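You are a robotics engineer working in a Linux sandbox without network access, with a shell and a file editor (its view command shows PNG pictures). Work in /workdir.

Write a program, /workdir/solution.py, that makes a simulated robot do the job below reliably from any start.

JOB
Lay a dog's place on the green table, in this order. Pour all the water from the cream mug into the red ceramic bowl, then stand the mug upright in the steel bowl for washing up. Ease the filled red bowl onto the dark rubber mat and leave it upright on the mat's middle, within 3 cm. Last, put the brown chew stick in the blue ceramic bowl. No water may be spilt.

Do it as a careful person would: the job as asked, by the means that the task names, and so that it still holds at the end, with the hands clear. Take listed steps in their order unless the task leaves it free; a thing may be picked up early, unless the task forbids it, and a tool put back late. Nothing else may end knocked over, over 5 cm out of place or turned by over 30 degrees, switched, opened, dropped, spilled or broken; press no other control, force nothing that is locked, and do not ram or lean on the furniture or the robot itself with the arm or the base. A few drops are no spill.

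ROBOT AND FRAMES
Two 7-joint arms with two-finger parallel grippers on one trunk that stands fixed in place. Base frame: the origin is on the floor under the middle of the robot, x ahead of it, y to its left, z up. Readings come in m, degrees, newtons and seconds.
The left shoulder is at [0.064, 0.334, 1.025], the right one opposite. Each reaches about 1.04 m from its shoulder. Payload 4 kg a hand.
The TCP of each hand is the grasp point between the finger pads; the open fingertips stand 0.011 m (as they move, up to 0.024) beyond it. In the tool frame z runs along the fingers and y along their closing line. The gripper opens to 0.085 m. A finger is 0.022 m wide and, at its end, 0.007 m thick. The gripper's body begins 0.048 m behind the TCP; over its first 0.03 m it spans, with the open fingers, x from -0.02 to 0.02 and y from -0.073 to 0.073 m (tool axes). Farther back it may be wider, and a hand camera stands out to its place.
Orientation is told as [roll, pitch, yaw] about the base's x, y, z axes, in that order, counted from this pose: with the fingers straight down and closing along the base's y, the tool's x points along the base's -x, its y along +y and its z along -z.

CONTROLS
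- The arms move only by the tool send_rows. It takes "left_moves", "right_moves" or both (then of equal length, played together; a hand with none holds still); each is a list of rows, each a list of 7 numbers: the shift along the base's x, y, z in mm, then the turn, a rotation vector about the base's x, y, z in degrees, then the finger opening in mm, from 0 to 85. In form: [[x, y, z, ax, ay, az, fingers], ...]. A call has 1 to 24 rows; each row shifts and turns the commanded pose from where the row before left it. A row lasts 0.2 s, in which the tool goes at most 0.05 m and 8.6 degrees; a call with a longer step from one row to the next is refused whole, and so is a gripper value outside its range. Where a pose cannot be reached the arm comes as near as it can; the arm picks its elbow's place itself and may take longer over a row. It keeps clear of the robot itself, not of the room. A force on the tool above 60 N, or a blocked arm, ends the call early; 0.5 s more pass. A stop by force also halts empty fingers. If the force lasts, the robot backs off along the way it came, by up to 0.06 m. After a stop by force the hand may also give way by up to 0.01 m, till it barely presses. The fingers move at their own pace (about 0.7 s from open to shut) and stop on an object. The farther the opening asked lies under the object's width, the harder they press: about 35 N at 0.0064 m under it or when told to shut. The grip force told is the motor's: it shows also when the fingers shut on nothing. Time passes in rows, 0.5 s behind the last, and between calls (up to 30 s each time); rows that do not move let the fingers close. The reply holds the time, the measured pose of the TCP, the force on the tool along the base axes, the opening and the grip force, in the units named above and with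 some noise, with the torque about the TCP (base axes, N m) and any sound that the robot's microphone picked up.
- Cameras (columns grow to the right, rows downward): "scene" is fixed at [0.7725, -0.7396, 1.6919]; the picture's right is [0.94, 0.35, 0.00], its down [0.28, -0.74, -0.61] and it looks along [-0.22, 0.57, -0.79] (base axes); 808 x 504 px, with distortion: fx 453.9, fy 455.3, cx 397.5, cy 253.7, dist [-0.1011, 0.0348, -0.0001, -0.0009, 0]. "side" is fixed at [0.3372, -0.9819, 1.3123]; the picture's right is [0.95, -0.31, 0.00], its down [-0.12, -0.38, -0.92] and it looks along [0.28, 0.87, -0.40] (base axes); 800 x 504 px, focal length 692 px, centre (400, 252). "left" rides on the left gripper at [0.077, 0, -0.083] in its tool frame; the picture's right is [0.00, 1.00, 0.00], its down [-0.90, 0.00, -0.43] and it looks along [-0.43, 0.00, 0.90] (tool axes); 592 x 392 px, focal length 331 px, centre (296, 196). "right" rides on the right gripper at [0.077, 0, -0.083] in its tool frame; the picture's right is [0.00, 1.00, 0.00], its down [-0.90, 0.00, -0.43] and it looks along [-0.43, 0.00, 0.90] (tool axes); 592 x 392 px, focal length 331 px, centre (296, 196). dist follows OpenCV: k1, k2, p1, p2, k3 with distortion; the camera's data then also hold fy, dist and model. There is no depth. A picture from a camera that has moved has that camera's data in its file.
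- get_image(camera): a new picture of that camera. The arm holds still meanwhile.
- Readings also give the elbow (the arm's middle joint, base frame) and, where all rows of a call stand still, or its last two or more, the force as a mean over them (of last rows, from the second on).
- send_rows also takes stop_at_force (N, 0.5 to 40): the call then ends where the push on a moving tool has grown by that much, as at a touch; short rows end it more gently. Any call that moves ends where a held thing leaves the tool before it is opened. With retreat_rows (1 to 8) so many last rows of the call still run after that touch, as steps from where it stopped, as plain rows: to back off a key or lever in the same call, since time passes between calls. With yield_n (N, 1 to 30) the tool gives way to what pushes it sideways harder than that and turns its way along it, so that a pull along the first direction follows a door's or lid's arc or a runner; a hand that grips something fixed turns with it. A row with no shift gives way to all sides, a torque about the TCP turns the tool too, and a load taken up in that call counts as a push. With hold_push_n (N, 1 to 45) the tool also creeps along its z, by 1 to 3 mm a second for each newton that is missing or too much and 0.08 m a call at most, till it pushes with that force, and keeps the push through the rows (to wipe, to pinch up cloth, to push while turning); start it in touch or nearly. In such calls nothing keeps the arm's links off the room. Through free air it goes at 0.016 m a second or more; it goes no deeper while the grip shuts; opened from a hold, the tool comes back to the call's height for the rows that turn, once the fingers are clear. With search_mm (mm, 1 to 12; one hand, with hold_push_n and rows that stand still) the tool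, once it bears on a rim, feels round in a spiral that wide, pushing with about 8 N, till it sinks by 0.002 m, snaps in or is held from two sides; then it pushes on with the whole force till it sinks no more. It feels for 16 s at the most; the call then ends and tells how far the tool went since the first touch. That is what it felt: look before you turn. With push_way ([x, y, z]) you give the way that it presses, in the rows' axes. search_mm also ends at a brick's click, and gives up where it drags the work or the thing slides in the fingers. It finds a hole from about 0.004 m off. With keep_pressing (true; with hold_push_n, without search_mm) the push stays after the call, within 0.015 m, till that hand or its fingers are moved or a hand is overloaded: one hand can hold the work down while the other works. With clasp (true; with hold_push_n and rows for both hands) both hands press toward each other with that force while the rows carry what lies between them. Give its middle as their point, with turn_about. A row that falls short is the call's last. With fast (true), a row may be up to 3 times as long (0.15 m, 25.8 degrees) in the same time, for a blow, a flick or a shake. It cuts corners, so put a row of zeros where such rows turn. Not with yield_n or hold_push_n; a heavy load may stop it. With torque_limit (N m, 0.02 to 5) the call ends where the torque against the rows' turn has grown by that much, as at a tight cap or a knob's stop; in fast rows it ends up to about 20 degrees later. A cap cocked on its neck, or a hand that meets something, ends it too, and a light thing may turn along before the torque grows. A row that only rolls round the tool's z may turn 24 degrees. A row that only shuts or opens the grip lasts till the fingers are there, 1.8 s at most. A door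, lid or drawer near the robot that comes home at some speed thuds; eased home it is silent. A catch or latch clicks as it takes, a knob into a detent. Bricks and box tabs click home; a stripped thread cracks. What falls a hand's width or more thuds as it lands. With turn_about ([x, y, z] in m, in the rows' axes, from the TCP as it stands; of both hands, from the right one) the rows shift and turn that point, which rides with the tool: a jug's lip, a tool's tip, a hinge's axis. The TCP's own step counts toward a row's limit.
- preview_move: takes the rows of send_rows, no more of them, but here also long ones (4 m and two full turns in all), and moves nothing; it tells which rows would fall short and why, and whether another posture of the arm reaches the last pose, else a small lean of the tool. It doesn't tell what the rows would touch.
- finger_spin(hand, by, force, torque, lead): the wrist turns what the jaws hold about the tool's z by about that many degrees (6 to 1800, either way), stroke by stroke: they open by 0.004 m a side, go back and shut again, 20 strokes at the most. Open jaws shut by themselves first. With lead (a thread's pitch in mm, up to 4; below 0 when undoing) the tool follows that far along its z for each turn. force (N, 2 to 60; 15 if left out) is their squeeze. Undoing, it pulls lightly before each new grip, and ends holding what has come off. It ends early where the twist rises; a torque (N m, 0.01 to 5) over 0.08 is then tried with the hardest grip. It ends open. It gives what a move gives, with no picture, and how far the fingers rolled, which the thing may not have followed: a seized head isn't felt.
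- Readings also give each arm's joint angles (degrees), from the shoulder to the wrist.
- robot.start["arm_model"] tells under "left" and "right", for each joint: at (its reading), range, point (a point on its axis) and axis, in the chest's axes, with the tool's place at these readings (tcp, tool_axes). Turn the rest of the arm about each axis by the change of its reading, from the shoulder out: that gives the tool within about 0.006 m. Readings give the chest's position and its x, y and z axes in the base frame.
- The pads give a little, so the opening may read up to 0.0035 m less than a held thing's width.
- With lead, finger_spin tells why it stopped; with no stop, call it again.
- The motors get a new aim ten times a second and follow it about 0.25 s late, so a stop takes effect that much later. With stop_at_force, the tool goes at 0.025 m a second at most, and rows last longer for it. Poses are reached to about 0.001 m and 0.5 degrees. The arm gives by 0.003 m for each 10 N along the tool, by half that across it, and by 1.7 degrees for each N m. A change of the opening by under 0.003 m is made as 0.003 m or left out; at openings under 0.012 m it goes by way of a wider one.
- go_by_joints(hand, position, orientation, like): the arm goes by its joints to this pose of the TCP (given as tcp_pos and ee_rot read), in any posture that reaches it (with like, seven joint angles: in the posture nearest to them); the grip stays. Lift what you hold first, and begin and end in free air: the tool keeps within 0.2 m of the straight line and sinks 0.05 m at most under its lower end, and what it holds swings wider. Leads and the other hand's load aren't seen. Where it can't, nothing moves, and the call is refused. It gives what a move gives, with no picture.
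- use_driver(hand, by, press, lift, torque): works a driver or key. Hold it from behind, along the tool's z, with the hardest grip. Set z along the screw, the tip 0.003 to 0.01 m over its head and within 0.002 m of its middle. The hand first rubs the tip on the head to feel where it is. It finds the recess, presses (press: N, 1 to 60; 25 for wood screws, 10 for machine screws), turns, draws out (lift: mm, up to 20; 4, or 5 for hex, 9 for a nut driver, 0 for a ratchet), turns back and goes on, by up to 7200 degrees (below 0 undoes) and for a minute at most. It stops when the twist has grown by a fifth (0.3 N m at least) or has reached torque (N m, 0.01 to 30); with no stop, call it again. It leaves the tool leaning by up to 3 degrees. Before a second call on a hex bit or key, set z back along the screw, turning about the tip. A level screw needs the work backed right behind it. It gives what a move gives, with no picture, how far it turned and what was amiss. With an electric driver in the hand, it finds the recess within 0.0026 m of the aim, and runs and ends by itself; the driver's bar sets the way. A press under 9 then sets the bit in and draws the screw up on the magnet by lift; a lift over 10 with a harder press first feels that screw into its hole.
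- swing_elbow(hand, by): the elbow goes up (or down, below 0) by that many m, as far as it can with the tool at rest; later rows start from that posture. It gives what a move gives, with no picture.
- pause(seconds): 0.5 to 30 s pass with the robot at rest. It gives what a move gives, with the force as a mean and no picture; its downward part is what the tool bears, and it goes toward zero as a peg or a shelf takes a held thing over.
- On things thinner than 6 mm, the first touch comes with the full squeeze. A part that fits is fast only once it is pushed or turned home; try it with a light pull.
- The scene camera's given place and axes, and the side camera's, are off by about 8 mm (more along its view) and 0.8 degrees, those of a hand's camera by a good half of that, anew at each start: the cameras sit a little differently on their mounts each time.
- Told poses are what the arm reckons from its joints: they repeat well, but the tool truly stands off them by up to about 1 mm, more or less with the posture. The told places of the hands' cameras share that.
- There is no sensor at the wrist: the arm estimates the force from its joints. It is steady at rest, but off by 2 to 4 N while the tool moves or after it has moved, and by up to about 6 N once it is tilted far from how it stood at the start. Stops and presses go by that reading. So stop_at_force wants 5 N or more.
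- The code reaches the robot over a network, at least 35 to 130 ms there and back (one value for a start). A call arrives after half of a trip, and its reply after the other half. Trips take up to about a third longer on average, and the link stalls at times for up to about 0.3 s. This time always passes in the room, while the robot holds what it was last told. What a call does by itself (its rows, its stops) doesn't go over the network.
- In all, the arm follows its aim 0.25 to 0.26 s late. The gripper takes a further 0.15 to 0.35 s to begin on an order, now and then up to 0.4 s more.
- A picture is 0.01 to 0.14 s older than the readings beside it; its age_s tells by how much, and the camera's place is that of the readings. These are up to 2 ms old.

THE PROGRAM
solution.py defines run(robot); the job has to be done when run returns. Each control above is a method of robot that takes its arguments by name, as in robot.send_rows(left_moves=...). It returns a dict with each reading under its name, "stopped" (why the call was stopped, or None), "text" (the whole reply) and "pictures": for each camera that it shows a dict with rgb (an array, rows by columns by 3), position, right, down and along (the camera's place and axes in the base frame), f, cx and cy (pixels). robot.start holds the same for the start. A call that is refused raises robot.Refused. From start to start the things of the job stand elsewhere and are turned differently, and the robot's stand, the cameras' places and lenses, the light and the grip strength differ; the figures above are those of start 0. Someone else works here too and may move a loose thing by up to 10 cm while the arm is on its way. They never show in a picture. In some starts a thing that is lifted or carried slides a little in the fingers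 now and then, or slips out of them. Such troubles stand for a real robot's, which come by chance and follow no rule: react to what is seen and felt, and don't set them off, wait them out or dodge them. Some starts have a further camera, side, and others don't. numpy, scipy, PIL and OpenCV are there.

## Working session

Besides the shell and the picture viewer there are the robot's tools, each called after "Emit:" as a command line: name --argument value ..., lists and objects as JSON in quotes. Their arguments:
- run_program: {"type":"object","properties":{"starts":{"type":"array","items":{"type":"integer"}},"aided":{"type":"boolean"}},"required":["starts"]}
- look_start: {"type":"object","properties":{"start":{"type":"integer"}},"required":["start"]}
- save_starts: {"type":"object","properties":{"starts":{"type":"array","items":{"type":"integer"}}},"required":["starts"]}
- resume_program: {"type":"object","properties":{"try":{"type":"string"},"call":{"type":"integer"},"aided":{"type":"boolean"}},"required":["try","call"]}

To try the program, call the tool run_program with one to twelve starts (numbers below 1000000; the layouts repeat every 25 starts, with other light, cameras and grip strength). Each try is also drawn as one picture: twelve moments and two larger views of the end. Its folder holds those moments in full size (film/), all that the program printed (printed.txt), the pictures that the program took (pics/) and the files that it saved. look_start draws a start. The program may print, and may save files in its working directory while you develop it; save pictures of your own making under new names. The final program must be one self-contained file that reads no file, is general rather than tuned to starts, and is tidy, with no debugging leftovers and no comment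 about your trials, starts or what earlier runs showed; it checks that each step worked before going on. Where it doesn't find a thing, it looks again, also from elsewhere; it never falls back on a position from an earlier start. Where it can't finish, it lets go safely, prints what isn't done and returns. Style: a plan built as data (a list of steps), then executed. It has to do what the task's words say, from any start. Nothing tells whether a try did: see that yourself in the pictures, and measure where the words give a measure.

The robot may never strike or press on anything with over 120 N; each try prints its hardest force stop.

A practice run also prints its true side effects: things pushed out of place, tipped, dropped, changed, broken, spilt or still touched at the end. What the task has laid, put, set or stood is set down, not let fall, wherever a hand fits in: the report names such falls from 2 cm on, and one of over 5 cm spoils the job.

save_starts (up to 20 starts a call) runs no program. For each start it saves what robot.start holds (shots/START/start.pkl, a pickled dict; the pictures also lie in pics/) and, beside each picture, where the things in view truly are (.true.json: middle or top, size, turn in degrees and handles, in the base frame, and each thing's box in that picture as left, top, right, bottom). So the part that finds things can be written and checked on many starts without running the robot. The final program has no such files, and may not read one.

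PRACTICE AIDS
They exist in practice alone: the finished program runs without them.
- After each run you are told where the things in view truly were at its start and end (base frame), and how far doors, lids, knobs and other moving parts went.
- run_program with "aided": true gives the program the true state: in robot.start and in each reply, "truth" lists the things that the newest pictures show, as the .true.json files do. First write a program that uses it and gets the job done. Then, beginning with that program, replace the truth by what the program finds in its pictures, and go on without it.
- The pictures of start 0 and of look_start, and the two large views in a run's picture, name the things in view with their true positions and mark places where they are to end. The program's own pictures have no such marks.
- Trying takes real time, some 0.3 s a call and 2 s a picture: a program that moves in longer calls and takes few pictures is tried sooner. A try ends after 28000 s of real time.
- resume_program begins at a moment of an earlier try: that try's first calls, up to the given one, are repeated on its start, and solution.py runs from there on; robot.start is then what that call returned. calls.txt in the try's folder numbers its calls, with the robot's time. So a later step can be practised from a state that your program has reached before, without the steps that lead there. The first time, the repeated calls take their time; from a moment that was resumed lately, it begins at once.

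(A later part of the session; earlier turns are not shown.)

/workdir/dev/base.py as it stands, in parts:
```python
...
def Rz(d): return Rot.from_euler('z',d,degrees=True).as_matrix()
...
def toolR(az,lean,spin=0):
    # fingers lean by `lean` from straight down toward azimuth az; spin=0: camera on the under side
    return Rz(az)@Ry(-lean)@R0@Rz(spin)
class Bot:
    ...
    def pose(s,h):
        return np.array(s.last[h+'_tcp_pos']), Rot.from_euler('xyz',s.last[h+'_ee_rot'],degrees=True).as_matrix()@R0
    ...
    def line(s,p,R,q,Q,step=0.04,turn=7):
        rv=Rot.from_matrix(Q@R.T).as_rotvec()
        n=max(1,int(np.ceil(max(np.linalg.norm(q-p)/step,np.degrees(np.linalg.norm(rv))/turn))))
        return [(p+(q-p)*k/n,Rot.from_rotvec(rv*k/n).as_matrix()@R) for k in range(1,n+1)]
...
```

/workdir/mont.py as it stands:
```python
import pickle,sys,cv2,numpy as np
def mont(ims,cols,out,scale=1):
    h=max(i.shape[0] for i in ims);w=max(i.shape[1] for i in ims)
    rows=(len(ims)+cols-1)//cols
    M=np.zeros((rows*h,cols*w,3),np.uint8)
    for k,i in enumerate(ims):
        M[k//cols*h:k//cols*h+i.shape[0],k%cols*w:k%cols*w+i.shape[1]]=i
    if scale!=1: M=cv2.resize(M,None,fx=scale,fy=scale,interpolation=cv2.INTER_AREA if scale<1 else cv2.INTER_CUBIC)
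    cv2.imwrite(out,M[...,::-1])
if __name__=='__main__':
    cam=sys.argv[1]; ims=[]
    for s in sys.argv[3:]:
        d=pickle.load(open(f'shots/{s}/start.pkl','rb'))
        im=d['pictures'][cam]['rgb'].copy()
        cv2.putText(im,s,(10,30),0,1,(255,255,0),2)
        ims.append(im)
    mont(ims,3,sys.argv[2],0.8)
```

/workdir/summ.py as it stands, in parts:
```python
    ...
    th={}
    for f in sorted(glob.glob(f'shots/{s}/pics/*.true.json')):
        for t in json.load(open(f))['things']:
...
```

View /workdir/runs/002_start0/film.png

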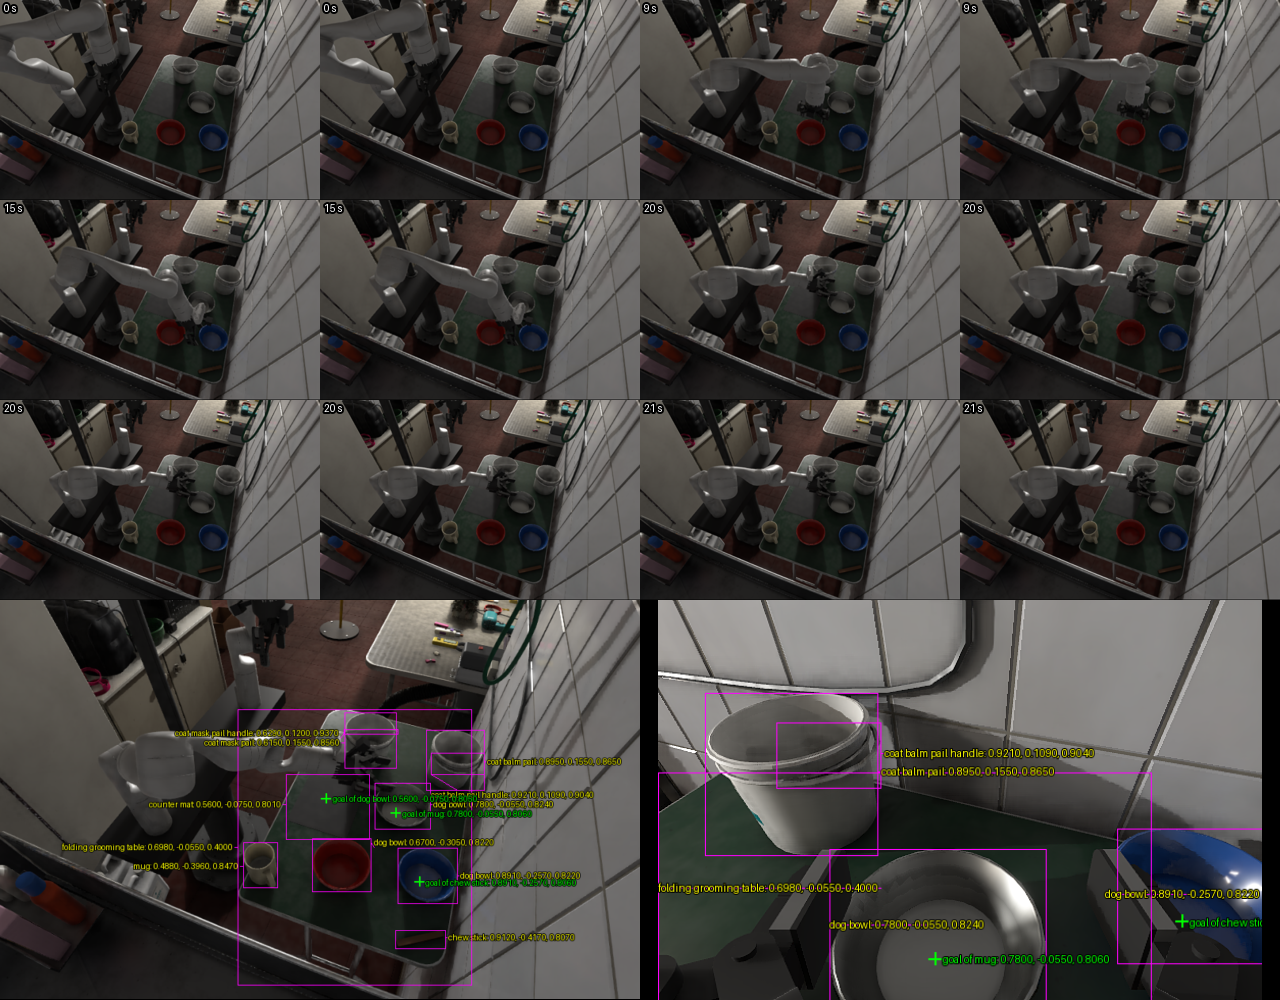

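```bash
cd /workdir; cat > pm.py <<'E'
import sys,glob,cv2,os
from mont import mont
# usage: pm.py out cols scale files...
out,cols,sc=sys.argv[1],int(sys.argv[2]),float(sys.argv[3]); ims=[]
for f in sys.argv[4:]:
    im=cv2.imread(f)[...,::-1].copy(); cv2.putText(im,f.split('/')[1][:14]+' '+os.path.basename(f)[:-4],(5,18),0,0.6,(255,255,0),2); ims.append(im)
mont(ims,cols,out,sc)
E
python3 pm.py v/m1.png 3 1 runs/002_start0/pics/0{02,06,08,11,13,15,18,20,23}_right.png
```

```text
(no output)
```

View /workdir/v/m1.png

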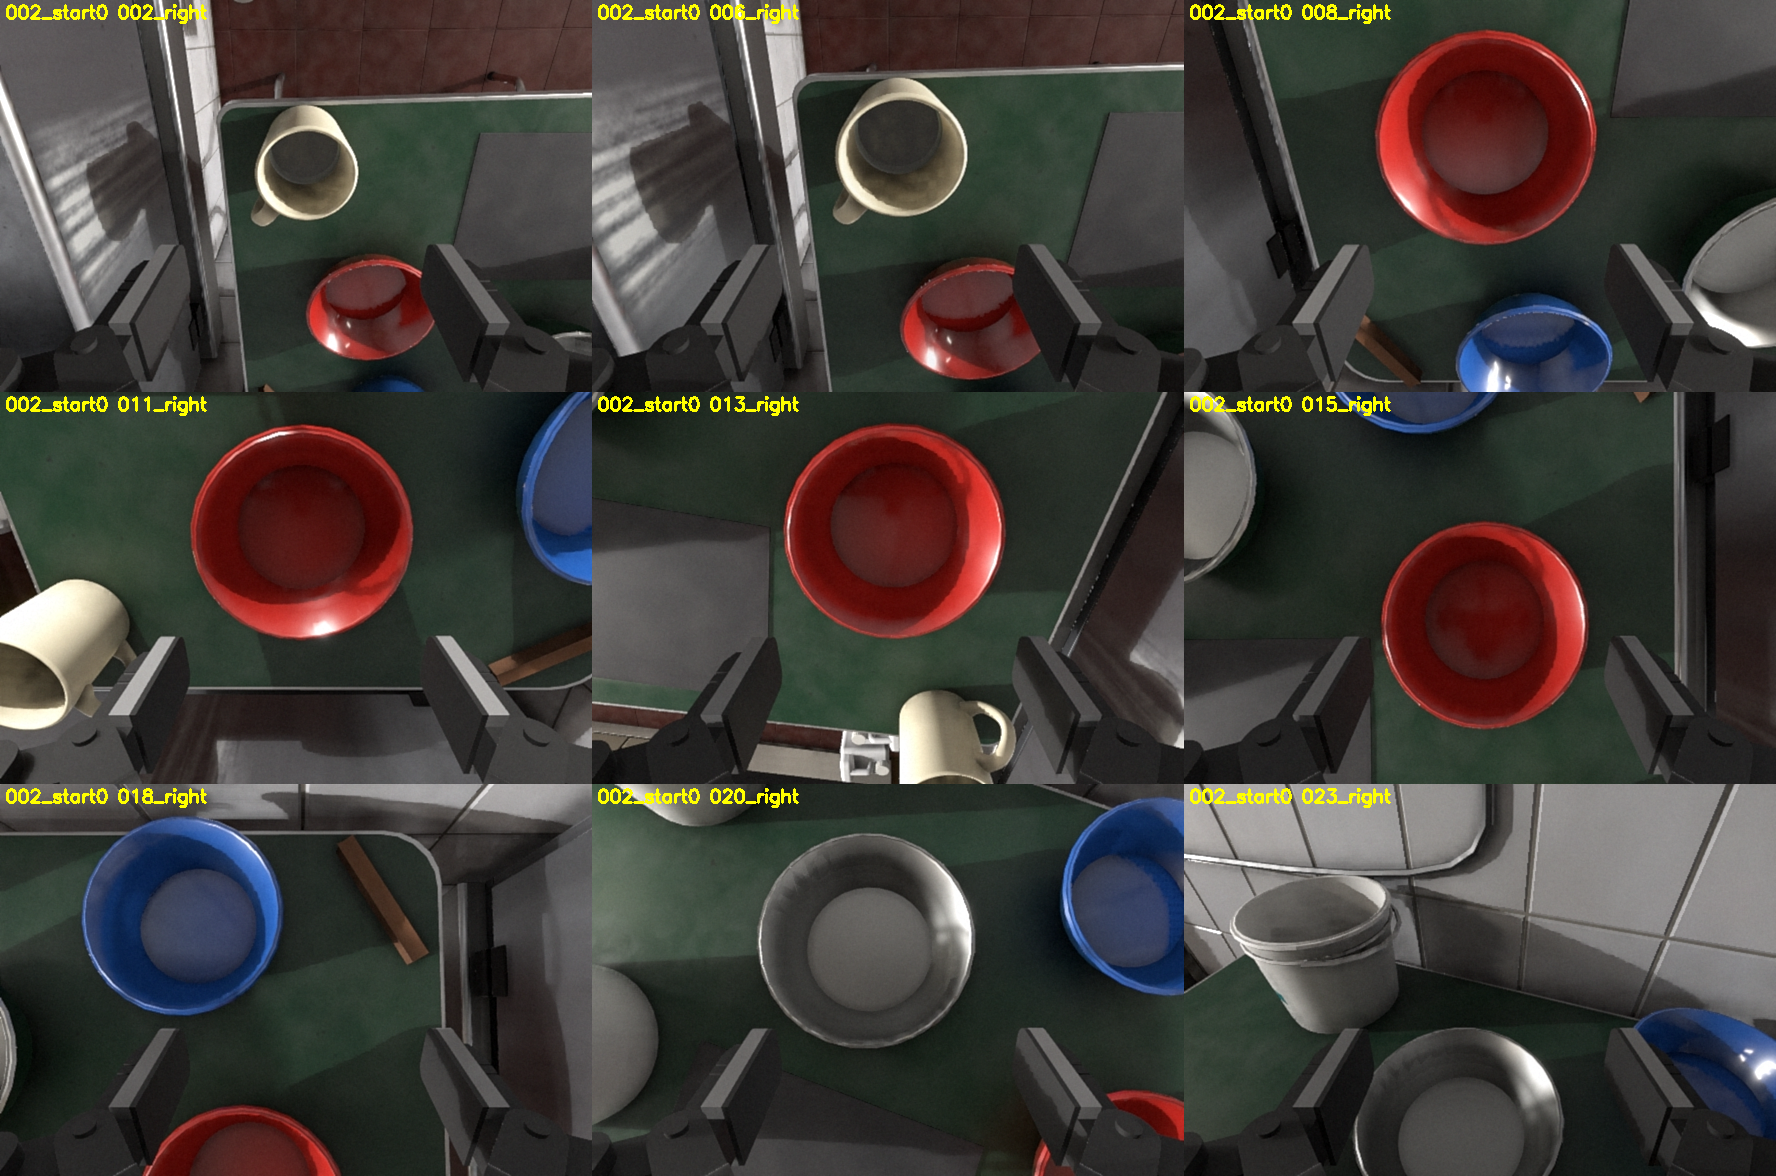

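```bash
cd /workdir; cat > dev/kin.py <<'E'
class Arm:
    def __init__(s,start,h):
        m=start['arm_model'][h]; C=np.array(start['chest axes']).T; c=np.array(start['chest position'])
        s.at=np.radians(m['at']); s.lim=np.radians(m['range'])
        s.pt=np.array(m['point'])@C.T+c; s.ax=np.array(m['axis'])@C.T; s.ax/=np.linalg.norm(s.ax,axis=1)[:,None]
        s.tcp=C@m['tcp']+c; s.R=C@np.array(m['tool_axes']).T
        s.K=np.array([np.cross(np.eye(3),a) for a in s.ax]); s.K2=s.K@s.K
    def fk(s,q):
        q=np.atleast_2d(q); n=len(q); R=np.tile(np.eye(3),(n,1,1)); t=np.zeros((n,3)); P=[];A=[]
        for j in range(7):
            P.append(R@s.pt[j]+t); A.append(R@s.ax[j])
            d=(q[:,j]-s.at[j])[:,None,None]; G=np.eye(3)+np.sin(d)*s.K[j]+(1-np.cos(d))*s.K2[j]
            R=R@G; t=P[-1]-R@s.pt[j]
        return R@s.tcp+t,R@s.R,np.stack(P,1),np.stack(A,1)
E
cat > t1.py <<'E'
exec(open('dev/base.py').read());exec(open('dev/kin.py').read())
np.set_printoptions(precision=4,suppress=True,linewidth=160)
for st in (0,1,8,15):
  d=pickle.load(open(f'shots/{st}/start.pkl','rb'))
  for h in ('right','left'):
    a=Arm(d,h); p,R,P,A=a.fk(np.zeros(7)); print(st,h,p,R[0].round(2).tolist()); 
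    if st==0: print(P[0]); print(A[0])
d=pickle.load(open('shots/0/start.pkl','rb')); a=Arm(d,'right')
log=pickle.load(open('runs/002_start0/log.pkl','rb'))
q=np.radians(d['right_joint angles']); b=Bot(type('r',(),{'start':d}))
for tag,r in log:
    if tag!='move': continue
    p0,Ra=b.pose('right'); b.last.update(r); p1,Rb=b.pose('right'); qt=np.radians(r['right_joint angles'])
    p,R,P,A=a.fk(qt); print('fk err',(p[0]-p1)*1000,np.degrees(Rot.from_matrix(R[0]@Rb.T).magnitude()),P[0,3]-r['right_elbow'])
    for pp,RR in b.line(p0,Ra,p1,Rb,0.01,2):
        for it in range(3):
            p,R,P,A=a.fk(q); J=np.vstack([np.cross(A[0],p[0]-P[0]).T,A[0].T])
            e=np.r_[pp-p[0],Rot.from_matrix(RR@R[0].T).as_rotvec()]
            q=q+J.T@np.linalg.solve(J@J.T+1e-5*np.eye(6),e)
    print('  pred',np.degrees(q).round(1),'\n  true',np.degrees(qt).round(1)); q=qt
E
python3 t1.py
python3 - <<'E'
import json,cv2,numpy as np
def ortho(f,c,z,half=0.1,res=0.0004):
    j=json.load(open(f+'.json')); im=cv2.imread(f+'.png')
    g=np.arange(-half,half,res); X,Y=np.meshgrid(g,g)
    P=np.stack([c[0]-Y,c[1]-X,np.full_like(X,z)],-1)-j['position']
    d=P@j['along']; u=j['cx']+j['f']*(P@j['right'])/d-.5; v=j['cy']+j['f']*(P@j['down'])/d-.5
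    o=cv2.remap(im,u.astype('f4'),v.astype('f4'),cv2.INTER_CUBIC)
    for k in range(0,len(g),25): o[250-3:250+3,k]=(0,255,255); o[k,250-3:250+3]=(0,255,255)
    return o
r='/workdir/runs/002_start0/pics/'
A=np.hstack([ortho(r+'011_right',(.67,-.305),.845),ortho(r+'011_right',(.67,-.305),.805),ortho(r+'006_right',(.488,-.396),.894)])
B=np.hstack([ortho(r+'020_right',(.78,-.055),.848),ortho(r+'020_right',(.78,-.055),.802),cv2.resize(cv2.imread(r+'013_right.png')[270:392,290:440],(500,500*122//150),interpolation=cv2.INTER_CUBIC)[np.clip(np.arange(500),0,405)]])
cv2.imwrite('/workdir/v/m1.png',np.vstack([A,B]))
E
```

```text
0 right [[ 0.0598 -0.3286  2.0694]] [[-1.0, -0.0, -0.0], [0.0, -1.0, 0.0], [-0.0, 0.0, 1.0]]
[[ 0.0599 -0.33    0.8964]
 [ 0.0599 -0.3353  1.0248]
 [ 0.0598 -0.3418  1.2352]
 [ 0.0598 -0.3354  1.4455]
 [ 0.0598 -0.329   1.654 ]
 [ 0.0598 -0.3288  1.7599]
 [ 0.0597 -0.3287  1.9274]]
[[ 0.      0.      1.    ]
 [ 0.0005  1.      0.    ]
 [ 0.0001 -0.     -1.    ]
 [ 0.0005  1.     -0.    ]
 [ 0.     -0.0001 -1.    ]
 [ 0.0004  1.     -0.0001]
 [ 0.     -0.0001 -1.    ]]
0 left [[0.0601 0.3287 2.0695]] [[-1.0, -0.0, -0.0], [0.0, -1.0, 0.0], [-0.0, 0.0, 1.0]]
[[0.0601 0.33   0.8964]
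 [0.0601 0.3354 1.0248]
 [0.0601 0.3417 1.2352]
 [0.0601 0.3353 1.4456]
 [0.0601 0.329  1.6541]
 [0.0601 0.3288 1.76  ]
 [0.0601 0.3287 1.9274]]
[[ 0.      0.     -1.    ]
 [ 0.0004  1.      0.    ]
 [-0.0001  0.      1.    ]
 [ 0.0005  1.     -0.    ]
 [-0.0001  0.0001  1.    ]
 [ 0.0004  1.     -0.    ]
 [-0.0002  0.      1.    ]]
1 right [[ 0.0596 -0.3287  2.0693]] [[-1.0, -0.0, -0.0], [0.0, -1.0, 0.0], [-0.0, 0.0, 1.0]]
1 left [[0.06   0.3287 2.0694]] [[-1.0, -0.0, -0.0], [0.0, -1.0, -0.0], [-0.0, -0.0, 1.0]]
8 right [[ 0.0597 -0.3288  2.0694]] [[-1.0, -0.0, -0.0], [0.0, -1.0, 0.0], [-0.0, 0.0, 1.0]]
8 left [[0.0602 0.3284 2.0694]] [[-1.0, -0.0, 0.0], [0.0, -1.0, -0.0], [0.0, -0.0, 1.0]]
15 right [[ 0.0597 -0.3288  2.0695]] [[-1.0, -0.0, 0.0], [0.0, -1.0, 0.0], [0.0, 0.0, 1.0]]
15 left [[0.0602 0.3285 2.0696]] [[-1.0, -0.0, 0.0], [0.0, -1.0, 0.0], [0.0, 0.0, 1.0]]
fk err [ 0.1521 -0.7379 -0.0607] 0.1470897820193626 [-0.0007  0.0001  0.0004]
  pred [116.5 -40.3  84.6  93.4  40.   90.9 147.2] 
  true [116.5 -40.8  84.1  93.4  40.5  91.3 146.7]
fk err [ 0.0332 -0.0431  0.3778] 0.09258189049789729 [-0.0005 -0.0001  0.0003]
  pred [121.9 -45.3  90.4  94.7  45.4  86.4 145. ] 
  true [121.9 -44.9  90.8  94.7  45.1  86.1 145.3]
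fk err [-0.1587 -0.5874 -0.0269] 0.11537782939662208 [-0.      0.0003  0.0002]
  pred [157.7 -58.7 107.   52.4  55.5  96.7 152.5] 
  true [157.6 -58.9 106.5  52.5  55.9  96.9 152.3]
fk err [-0.4404 -0.4363 -0.0054] 0.07047100989835771 [-0.0003  0.0002  0.0005]
  pred [160.  -54.  121.1  52.5  43.8  91.4  67.4] 
  true [159.9 -54.  121.   52.7  43.9  91.4  67.3]
fk err [-0.1158 -0.4737 -0.3119] 0.05900417996362728 [ 0.0002 -0.0006 -0.0004]
  pred [163.9 -49.9 136.3  52.1  31.8  87.6  -6.9] 
  true [163.8 -50.  136.1  52.1  32.   87.7  -7. ]
fk err [-0.3838  0.1569 -0.7646] 0.13646005941011854 [-0.0002 -0.0005 -0.0006]
  pred [154.5 -32.6 138.5  89.2  35.7  44.  -28.3] 
  true [154.7 -32.6 138.9  89.2  35.3  44.  -28. ]
fk err [-0.2473  0.395  -0.7276] 0.031403121846571964 [0.     0.     0.0001]
  pred [157.7 -47.6 139.5  63.8  38.4  49.7 -18.1] 
  true [157.5 -47.7 139.   64.   38.9  49.7 -18.5]
fk err [-0.3482 -0.2642 -0.0618] 0.0644604206876258 [-0.0002 -0.0001  0.0002]
  pred [173.8 -42.6 136.4  75.9  42.   44.6 -24.9] 
  true [172.9 -43.1 134.4  76.1  44.1  45.3 -26.2]
fk err [ 0.0455 -0.4744  0.704 ] 0.07655840763009125 [-0.0003 -0.0001  0.0001]
  pred [222.3 -43.5 220.  114.4  18.5 -52.3 -35.4] 
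  true [ 156.7  -56.4  117.7  116.8  164.2   54.9 -124.6]
```

View /workdir/v/m1.png

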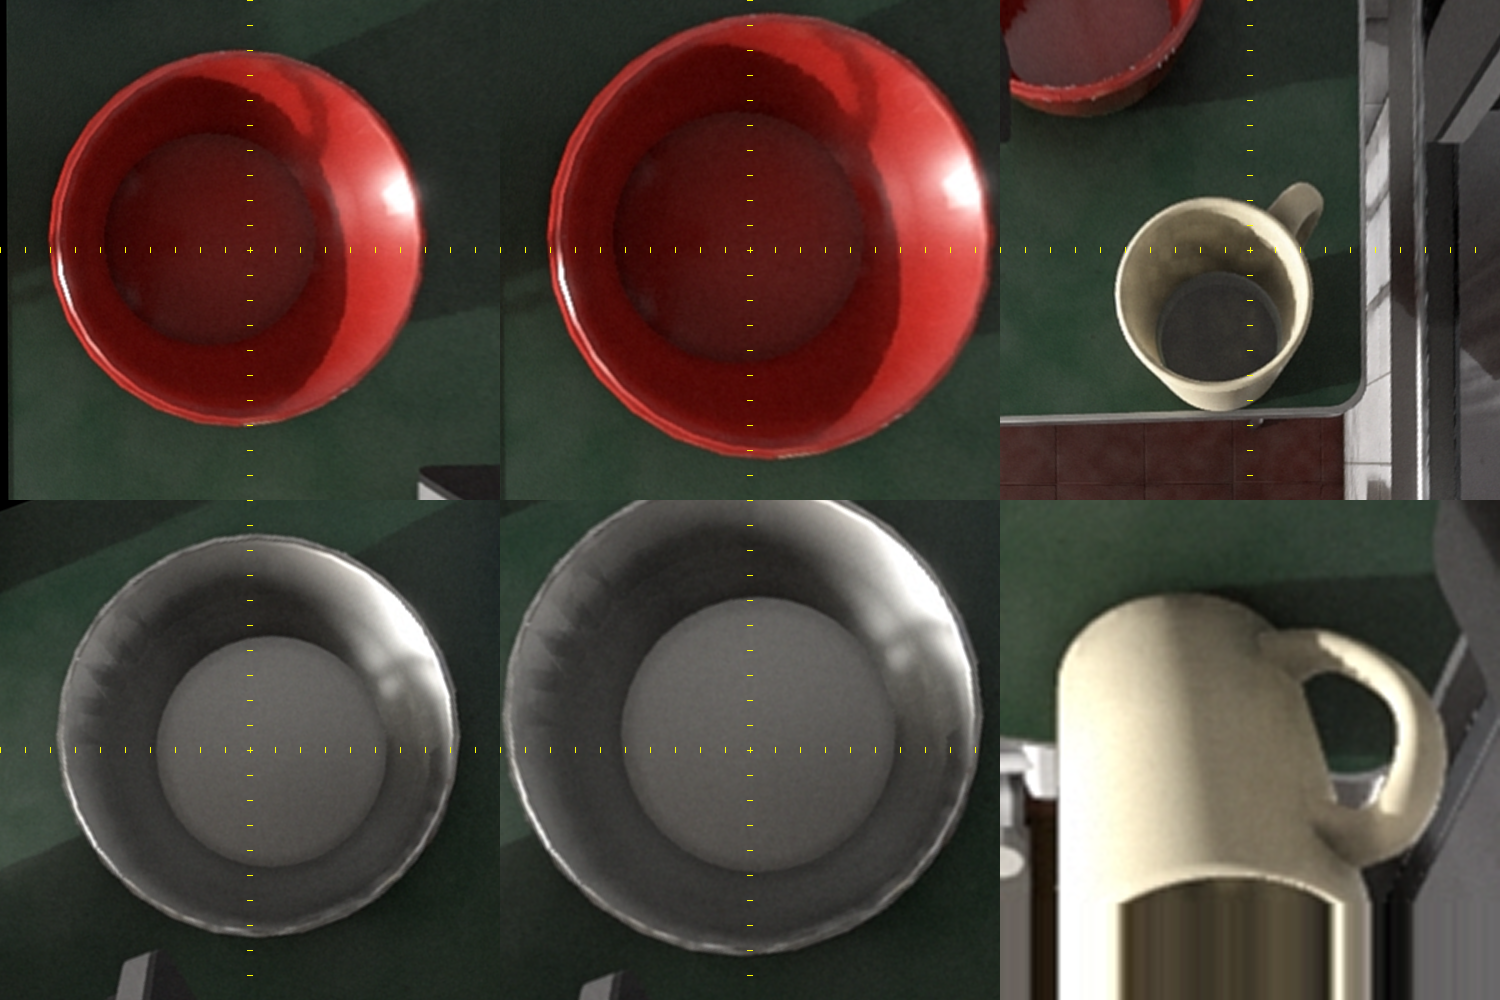

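```bash
cd /workdir; cat >> dev/kin.py <<'E'
    def step(s,q,p,R,damp=2e-4,cap=0.35):
        t,Q,P,A=s.fk(q)
        J=np.concatenate([np.cross(A,t[:,None]-P),0.3*A],2).transpose(0,2,1)
        e=np.concatenate([p-t,0.3*Rot.from_matrix(R@Q.transpose(0,2,1)).as_rotvec()],1)
        dq=(J.transpose(0,2,1)@np.linalg.solve(J@J.transpose(0,2,1)+damp*np.eye(6),e[...,None]))[...,0]
        return q+dq*np.minimum(1,cap/np.maximum(1e-9,np.abs(dq).max(1)))[:,None],np.linalg.norm(e,axis=1)
    def solve(s,q,p,R,n=25):
        for i in range(n):
            q,e=s.step(q,p,R); q=np.clip((q+np.pi)%(2*np.pi)-np.pi,s.lim[:,0],s.lim[:,1])
        return q,e
def rz(d):
    d=np.radians(np.asarray(d,float)); c,s,o=np.cos(d),np.sin(d),np.zeros_like(d)
    return np.stack([c,-s,o,s,c,o,o,o,o+1],-1).reshape(d.shape+(3,3))
def ry(d):
    d=np.radians(np.asarray(d,float)); c,s,o=np.cos(d),np.sin(d),np.zeros_like(d)
    return np.stack([c,o,s,o,o+1,o,-s,o,c],-1).reshape(d.shape+(3,3))
def wrap(d): return (d+180)%360-180
E
cat > t2.py <<'E'
exec(open('dev/base.py').read());exec(open('dev/kin.py').read())
import json,glob,time,sys
np.set_printoptions(precision=2,suppress=True,linewidth=180)
def layout(s):
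    th={}
    for f in sorted(glob.glob(f'shots/{s}/pics/*.true.json')):
        for t in json.load(open(f))['things']: th[(t['name'],tuple(t['centre']))]=t
    T=list(th.values()); o={}
    m=[t for t in T if t['name']=='mug'][0]; y=np.radians(m['yaw']); o['mug']=np.array(m['centre'][:2])-0.019*np.array([np.cos(y),np.sin(y)]); o['handle']=m['yaw']
    B=sorted([t for t in T if t['name']=='dog bowl' and t['size'][0]<0.155],key=lambda t:t['centre'][0]); o['red']=np.array(B[0]['centre'][:2]); o['blue']=np.array(B[1]['centre'][:2])
    o['steel']=np.array([t for t in T if t['name']=='dog bowl' and t['size'][0]>0.155][0]['centre'][:2])
    o['mat']=[t for t in T if t['name']=='counter mat'][0]; o['stick']=[t for t in T if t['name']=='chew stick'][0]
    return o
def margin(arm,q,e):
    t,Q,P,A=arm.fk(q)
    m=np.degrees(np.minimum(q-arm.lim[:,0],arm.lim[:,1]-q)); m[:,3]=np.minimum(m[:,3],np.degrees(q[:,3])-15)
    m=m.min(1)
    m=np.minimum(m,(P[:,3:6,2].min(1)-0.98)*300)
    return np.where(e>0.004,-99,m)
def track(arm,q,ps,Rs):
    M=np.full(len(q),99.); 
    for p,R in zip(ps,Rs):
        q0=q
        q,e=arm.step(q,p,R);q,e=arm.step(q,p,R);q,e=arm.step(q,p,R)
        M=np.minimum(M,margin(arm,q,e)); M=np.minimum(M,2*(25-np.degrees(np.abs(q-q0).max(1))))
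    return q,M
if __name__=='__main__':
  d=pickle.load(open('shots/0/start.pkl','rb')); arms={h:Arm(d,h) for h in ('left','right')}
  a=float(sys.argv[1])
  for s in (0,2,14,12,8):
    L=layout(s); print('start',s,L['mug'],L['red'],L['steel'])
    for h,arm in arms.items():
        psi=np.arange(-180,180,20.); rng=np.random.default_rng(0); K=40
        P=np.repeat(psi,K); q=rng.uniform(-1,1,(len(P),7))*np.radians([60,30,90,30,120,90,120])+np.radians([0,40,0,90,0,0,0])
        R=rz(P)@toolR(0,a,180); p=np.tile([*L['mug'],0.874],(len(P),1))
        q,e=arm.solve(q,p,R); m=margin(arm,q,e).reshape(-1,K).max(1); print(h,'grasp',m.round(0))
        for phi in (0,45,-45):
            th=np.arange(0,116,5.)
            Rs=[rz(P)@ry(t)@Rz(-phi)@toolR(0,a,180) for t in th]
            ps=[np.array([*L['red'],0.92])+(rz(P)@ry(t)@Rz(-phi))@(np.array([0,0,.074])-[.039*np.cos(np.radians(phi)),.039*np.sin(np.radians(phi)),.095]) for t in th]
            q=rng.uniform(-1,1,(len(P),7))*np.radians([60,30,90,30,120,90,120])+np.radians([0,40,0,90,0,0,0])
            q,e=arm.solve(q,ps[0],Rs[0]); q,M=track(arm,q,ps,Rs); print(h,'pour',phi,M.reshape(-1,K).max(1).round(0))
  print(psi)
E
time python3 t2.py 45
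```

```text
start 0 [ 0.47 -0.38] [ 0.67 -0.3 ] [ 0.78 -0.06]
left grasp [-99. -99. -99. -99.  33.  34.  34.  34.  34. -99. -99. -99. -99. -99. -99. -99. -99. -99.]
left pour 0 [-99. -99. -99. -99. -99. -99. -99. -99. -99. -99. -99. -99. -99. -99. -99. -99. -99. -99.]
left pour 45 [-99. -99. -99. -99. -99. -99. -99. -99. -99. -99. -99. -99. -99. -99. -99. -99. -99. -99.]
left pour -45 [-99. -99. -99. -99. -99. -99. -99. -99. -99. -99. -99. -99. -99. -99. -99. -99. -99. -99.]
right grasp [ 10.  16.  27.  34.  34.  33.  19.   6. -99. -99.   4.  16.  30.  34.  34.  31.  19.  12.]
right pour 0 [-99. -99. -99. -99.  12.  14. -99. -99. -99. -99. -99. -99. -99.  -0.  20. -99. -99. -99.]
right pour 45 [-135.  -99.  -99.  -99.  -99.  -99.  -99.  -99.  -99.  -99.  -99.  -99.   10.   10.   10.   10.   10.  -99.]
right pour -45 [-99. -99.  10.  10.  10.  10.  10. -99. -99. -99. -99. -99. -99. -99. -99. -99. -99. -99.]
start 2 [ 0.37 -0.21] [ 0.54 -0.17] [0.64 0.14]
left grasp [-99.  23.  34.  34.  34.  34.  32.  34.  34.  34.  34.  24. -99. -99. -99. -99. -99. -99.]
left pour 0 [-99. -99. -99. -99. -99. -99. -99. -99. -99. -99. -99. -99. -99. -99. -99. -99. -99. -99.]
left pour 45 [-99. -99. -99. -99. -99. -99. -99. -99. -99. -99.   9.  10.  10.  -5. -99. -99. -99. -99.]
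left pour -45 [-99.  10.  10.  10. -99. -99. -99. -99. -99. -99. -99. -99. -99. -99. -99. -99. -99. -99.]
right grasp [ 23.  19.  25.  33.  34.  34.  26.  13.   0. -99. -99. -99. -99.  11.  24.  34.  34.  34.]
right pour 0 [-99. -99. -99.  -5.  17.  27.  26.  -2. -99. -99. -99. -99. -99.   3.  27.  27.  13.  -9.]
right pour 45 [ -4.  -3. -99. -99. -99.  -3. -33. -99. -99. -99. -99. -18.   5.  10.  10.  10.   6.  -6.]
right pour -45 [-99.   0.  -6.  -4.   9.  10.  10.  10.   5. -30. -99. -99. -99. -99. -21.  -6. -99. -99.]
start 14 [0.46 0.07] [0.62 0.06] [0.73 0.31]
left grasp [  7.  22.  34.  34.  34.  26.  14.   7.   8.  16.  29.  34.  34.  34.  18.   4. -99. -99.]
left pour 0 [ -99. -115.  -99.   22.  -99.  -99.  -99.  -99.  -99.  -99.  -99.  -99.   17.  -99.  -99.  -99.  -99.  -99.]
left pour 45 [ -99.  -99.  -99.  -99.  -99.  -99.  -99.  -99.  -99.  -99.  -99.   10.   10.   10.   10. -144.  -99.  -99.]
left pour -45 [ -99.   10.   10.   10.   10.   10.  -99.  -99.  -99.  -99.  -99.  -99.  -99.  -99.  -99.  -99.  -99. -135.]
right grasp [-99. -99. -99. -99. -99.   3.  29.  34.  34.  34.  28.  23.  25.  34.  34.  34.  34.  16.]
right pour 0 [-99. -99. -99. -99. -99. -99. -99. -99. -99. -99. -99. -99. -99. -99. -99. -99. -99. -99.]
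right pour 45 [-99. -99. -99. -99. -99. -99. -99. -99. -99. -99. -99. -99. -99. -99.  10.  10.  10.  10.]
right pour -45 [ -99.  -99.  -99. -133.  -99.   10.   10.   10.  -99.  -99.  -99.  -99.  -99.  -99.  -99.  -99.  -99.  -99.]
start 12 [ 0.39 -0.04] [ 0.56 -0.06] [0.67 0.19]
left grasp [ 14.  33.  34.  34.  32.  20.  12.  11.  18.  30.  34.  34.  34.  17.   2. -99. -99. -99.]
left pour 0 [-99. -99. -17.  -4. -99. -99. -99. -99. -99. -99. -99. -99.   8. -99. -99. -99. -99. -99.]
left pour 45 [-99. -99. -99. -99. -99. -99. -99. -99. -99. -99.  10.  10.  10.  10.   8. -99. -99. -99.]
left pour -45 [-99.  10.  10.  10.  10. -99. -99. -99. -99. -99. -99. -99. -99. -99. -99. -99. -99. -99.]
right grasp [ 20.  10.   5.   9.  19.  32.  34.  34.  28.  15.   4. -99.   4.  14.  28.  34.  34.  34.]
right pour 0 [-99. -99. -99. -99. -99.  15.  27.  -5. -99. -99. -99. -99. -99. -99.   3.  27.  10. -99.]
right pour 45 [  5. -99. -99. -99. -99. -99. -99. -99. -99. -99. -99. -99. -99.  10.  10.  10.  10.  10.]
right pour -45 [-99. -99. -99.   5.  10.  10.  10.  10.  10. -99. -99. -99. -99. -99. -99. -99. -99. -99.]
start 8 [ 0.39 -0.22] [ 0.54 -0.11] [0.65 0.14]
left grasp [-99.   8.  34.  34.  34.  34.  34.  34.  34.  34.  34.  16. -99. -99. -99. -99. -99. -99.]
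left pour 0 [-99. -99. -17. -99. -99. -99. -99. -99. -99. -99. -99. -99. -99. -99. -99. -99. -99. -99.]
left pour 45 [ -99.  -99.  -99.  -99.  -99.  -99.  -99.  -99.  -99.  -99.   10.   10.   10.   10.  -99. -136.  -99.  -99.]
left pour -45 [-99.  10.  10.  10.   3. -99. -99. -99. -99. -99. -99. -99. -99. -99. -99. -99. -99. -99.]
right grasp [ 19.  17.  23.  32.  34.  34.  27.  14.   1. -99. -99. -99.   2.  16.  29.  34.  34.  30.]
right pour 0 [-149.  -99.  -99.  -99.    3.   27.   27.    1.  -99.  -99.  -99.  -99.  -99.  -20.   18.   27.   15.  -99.]
right pour 45 [ -1. -99. -99. -99. -99. -99. -99. -99. -99. -99. -99. -99.  -2.  10.  10.  10.  10.   2.]
right pour -45 [-99. -99.   2.  -1.   9.  10.  10.  10.  10. -99. -99. -99. -99. -99. -99. -13. -99. -99.]
[-180. -160. -140. -120. -100.  -80.  -60.  -40.  -20.    0.   20.   40.   60.   80.  100.  120.  140.  160.]
real	0m12.793s
user	0m12.744s
sys	0m0.156s
```

```bash
cd /workdir; cat > t3.py <<'E'
exec(open('dev/base.py').read())
def proj(p,X):
    P=np.asarray(X)-p['position']; d=P@p['along']; x=P@p['right']/d; y=P@p['down']/d
    if 'dist' in p:
        k1,k2,p1,p2,k3=p['dist']; r=x*x+y*y; s=1+k1*r+k2*r*r; x,y=x*s+2*p1*x*y+p2*(r+2*x*x),y*s+p1*(r+2*y*y)+2*p2*x*y
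    return np.stack([p['cx']+p['f']*x,p['cy']+p.get('fy',p['f'])*y],-1)
def plane(p,o,ex,ey,w,h,res):
    X,Y=np.meshgrid(np.arange(-w,w,res),np.arange(-h,h,res)); P=np.array(o)+X[...,None]*np.array(ex)+Y[...,None]*np.array(ey)
    uv=proj(p,P).astype('f4')-.5; im=cv2.remap(p['rgb'],uv[...,0],uv[...,1],cv2.INTER_CUBIC); im=(255*(im/255.)**0.55).astype('u1')
    return im
ims=[]
for s,c in ((9,'scene'),(0,'side'),(13,'scene')):
    d=pickle.load(open(f'shots/{s}/start.pkl','rb')); t=np.array(d['right_tcp_pos'])
    im=plane(d['pictures'][c],t+[0,0,0.15],[1,0,0],[0,0,-1],0.15,0.2,0.0006)
    for k in range(-5,6): cv2.line(im,(int(250+k*83.3),0),(int(250+k*83.3),700),(255,255,0),1); cv2.line(im,(0,int(583-abs(k)*83.3)),(500,int(583-abs(k)*83.3)),(255,255,0),1)
    ims.append(im)
cv2.imwrite('v/m1.png',np.hstack(ims)[...,::-1])
def ray(p,u,v):
    if 'dist' in p: x,y=cv2.undistortPoints(np.array([[[u,v]]],float),np.array([[p['f'],0,p['cx']],[0,p['fy'],p['cy']],[0,0,1]]),p['dist'])[0,0]
    else: x,y=(u-p['cx'])/p['f'],(v-p['cy'])/p['f']
    d=p['along']+x*p['right']+y*p['down']; return p['position'],d/np.linalg.norm(d)
def tri(*rs):
    A=sum(np.eye(3)-np.outer(d,d) for o,d in rs); b=sum((np.eye(3)-np.outer(d,d))@o for o,d in rs); return np.linalg.solve(A,b)
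P=pickle.load(open('shots/0/start.pkl','rb'))['pictures']
print('hose',tri(ray(P['scene'],620,105),ray(P['side'],535,17)))
print('cable',tri(ray(P['scene'],622,228),ray(P['side'],565,183)))
o,d=ray(P['side'],700,440); print('bath top',o+d*(-0.59-o[1])/d[1])
o,d=ray(P['side'],700,402); 
E
python3 t3.py
```

```text
hose [0.90698995 0.07605181 1.21661697]
cable [1.01521834 0.09026956 0.91466728]
bath top [ 0.74179083 -0.59        0.91647546]
```

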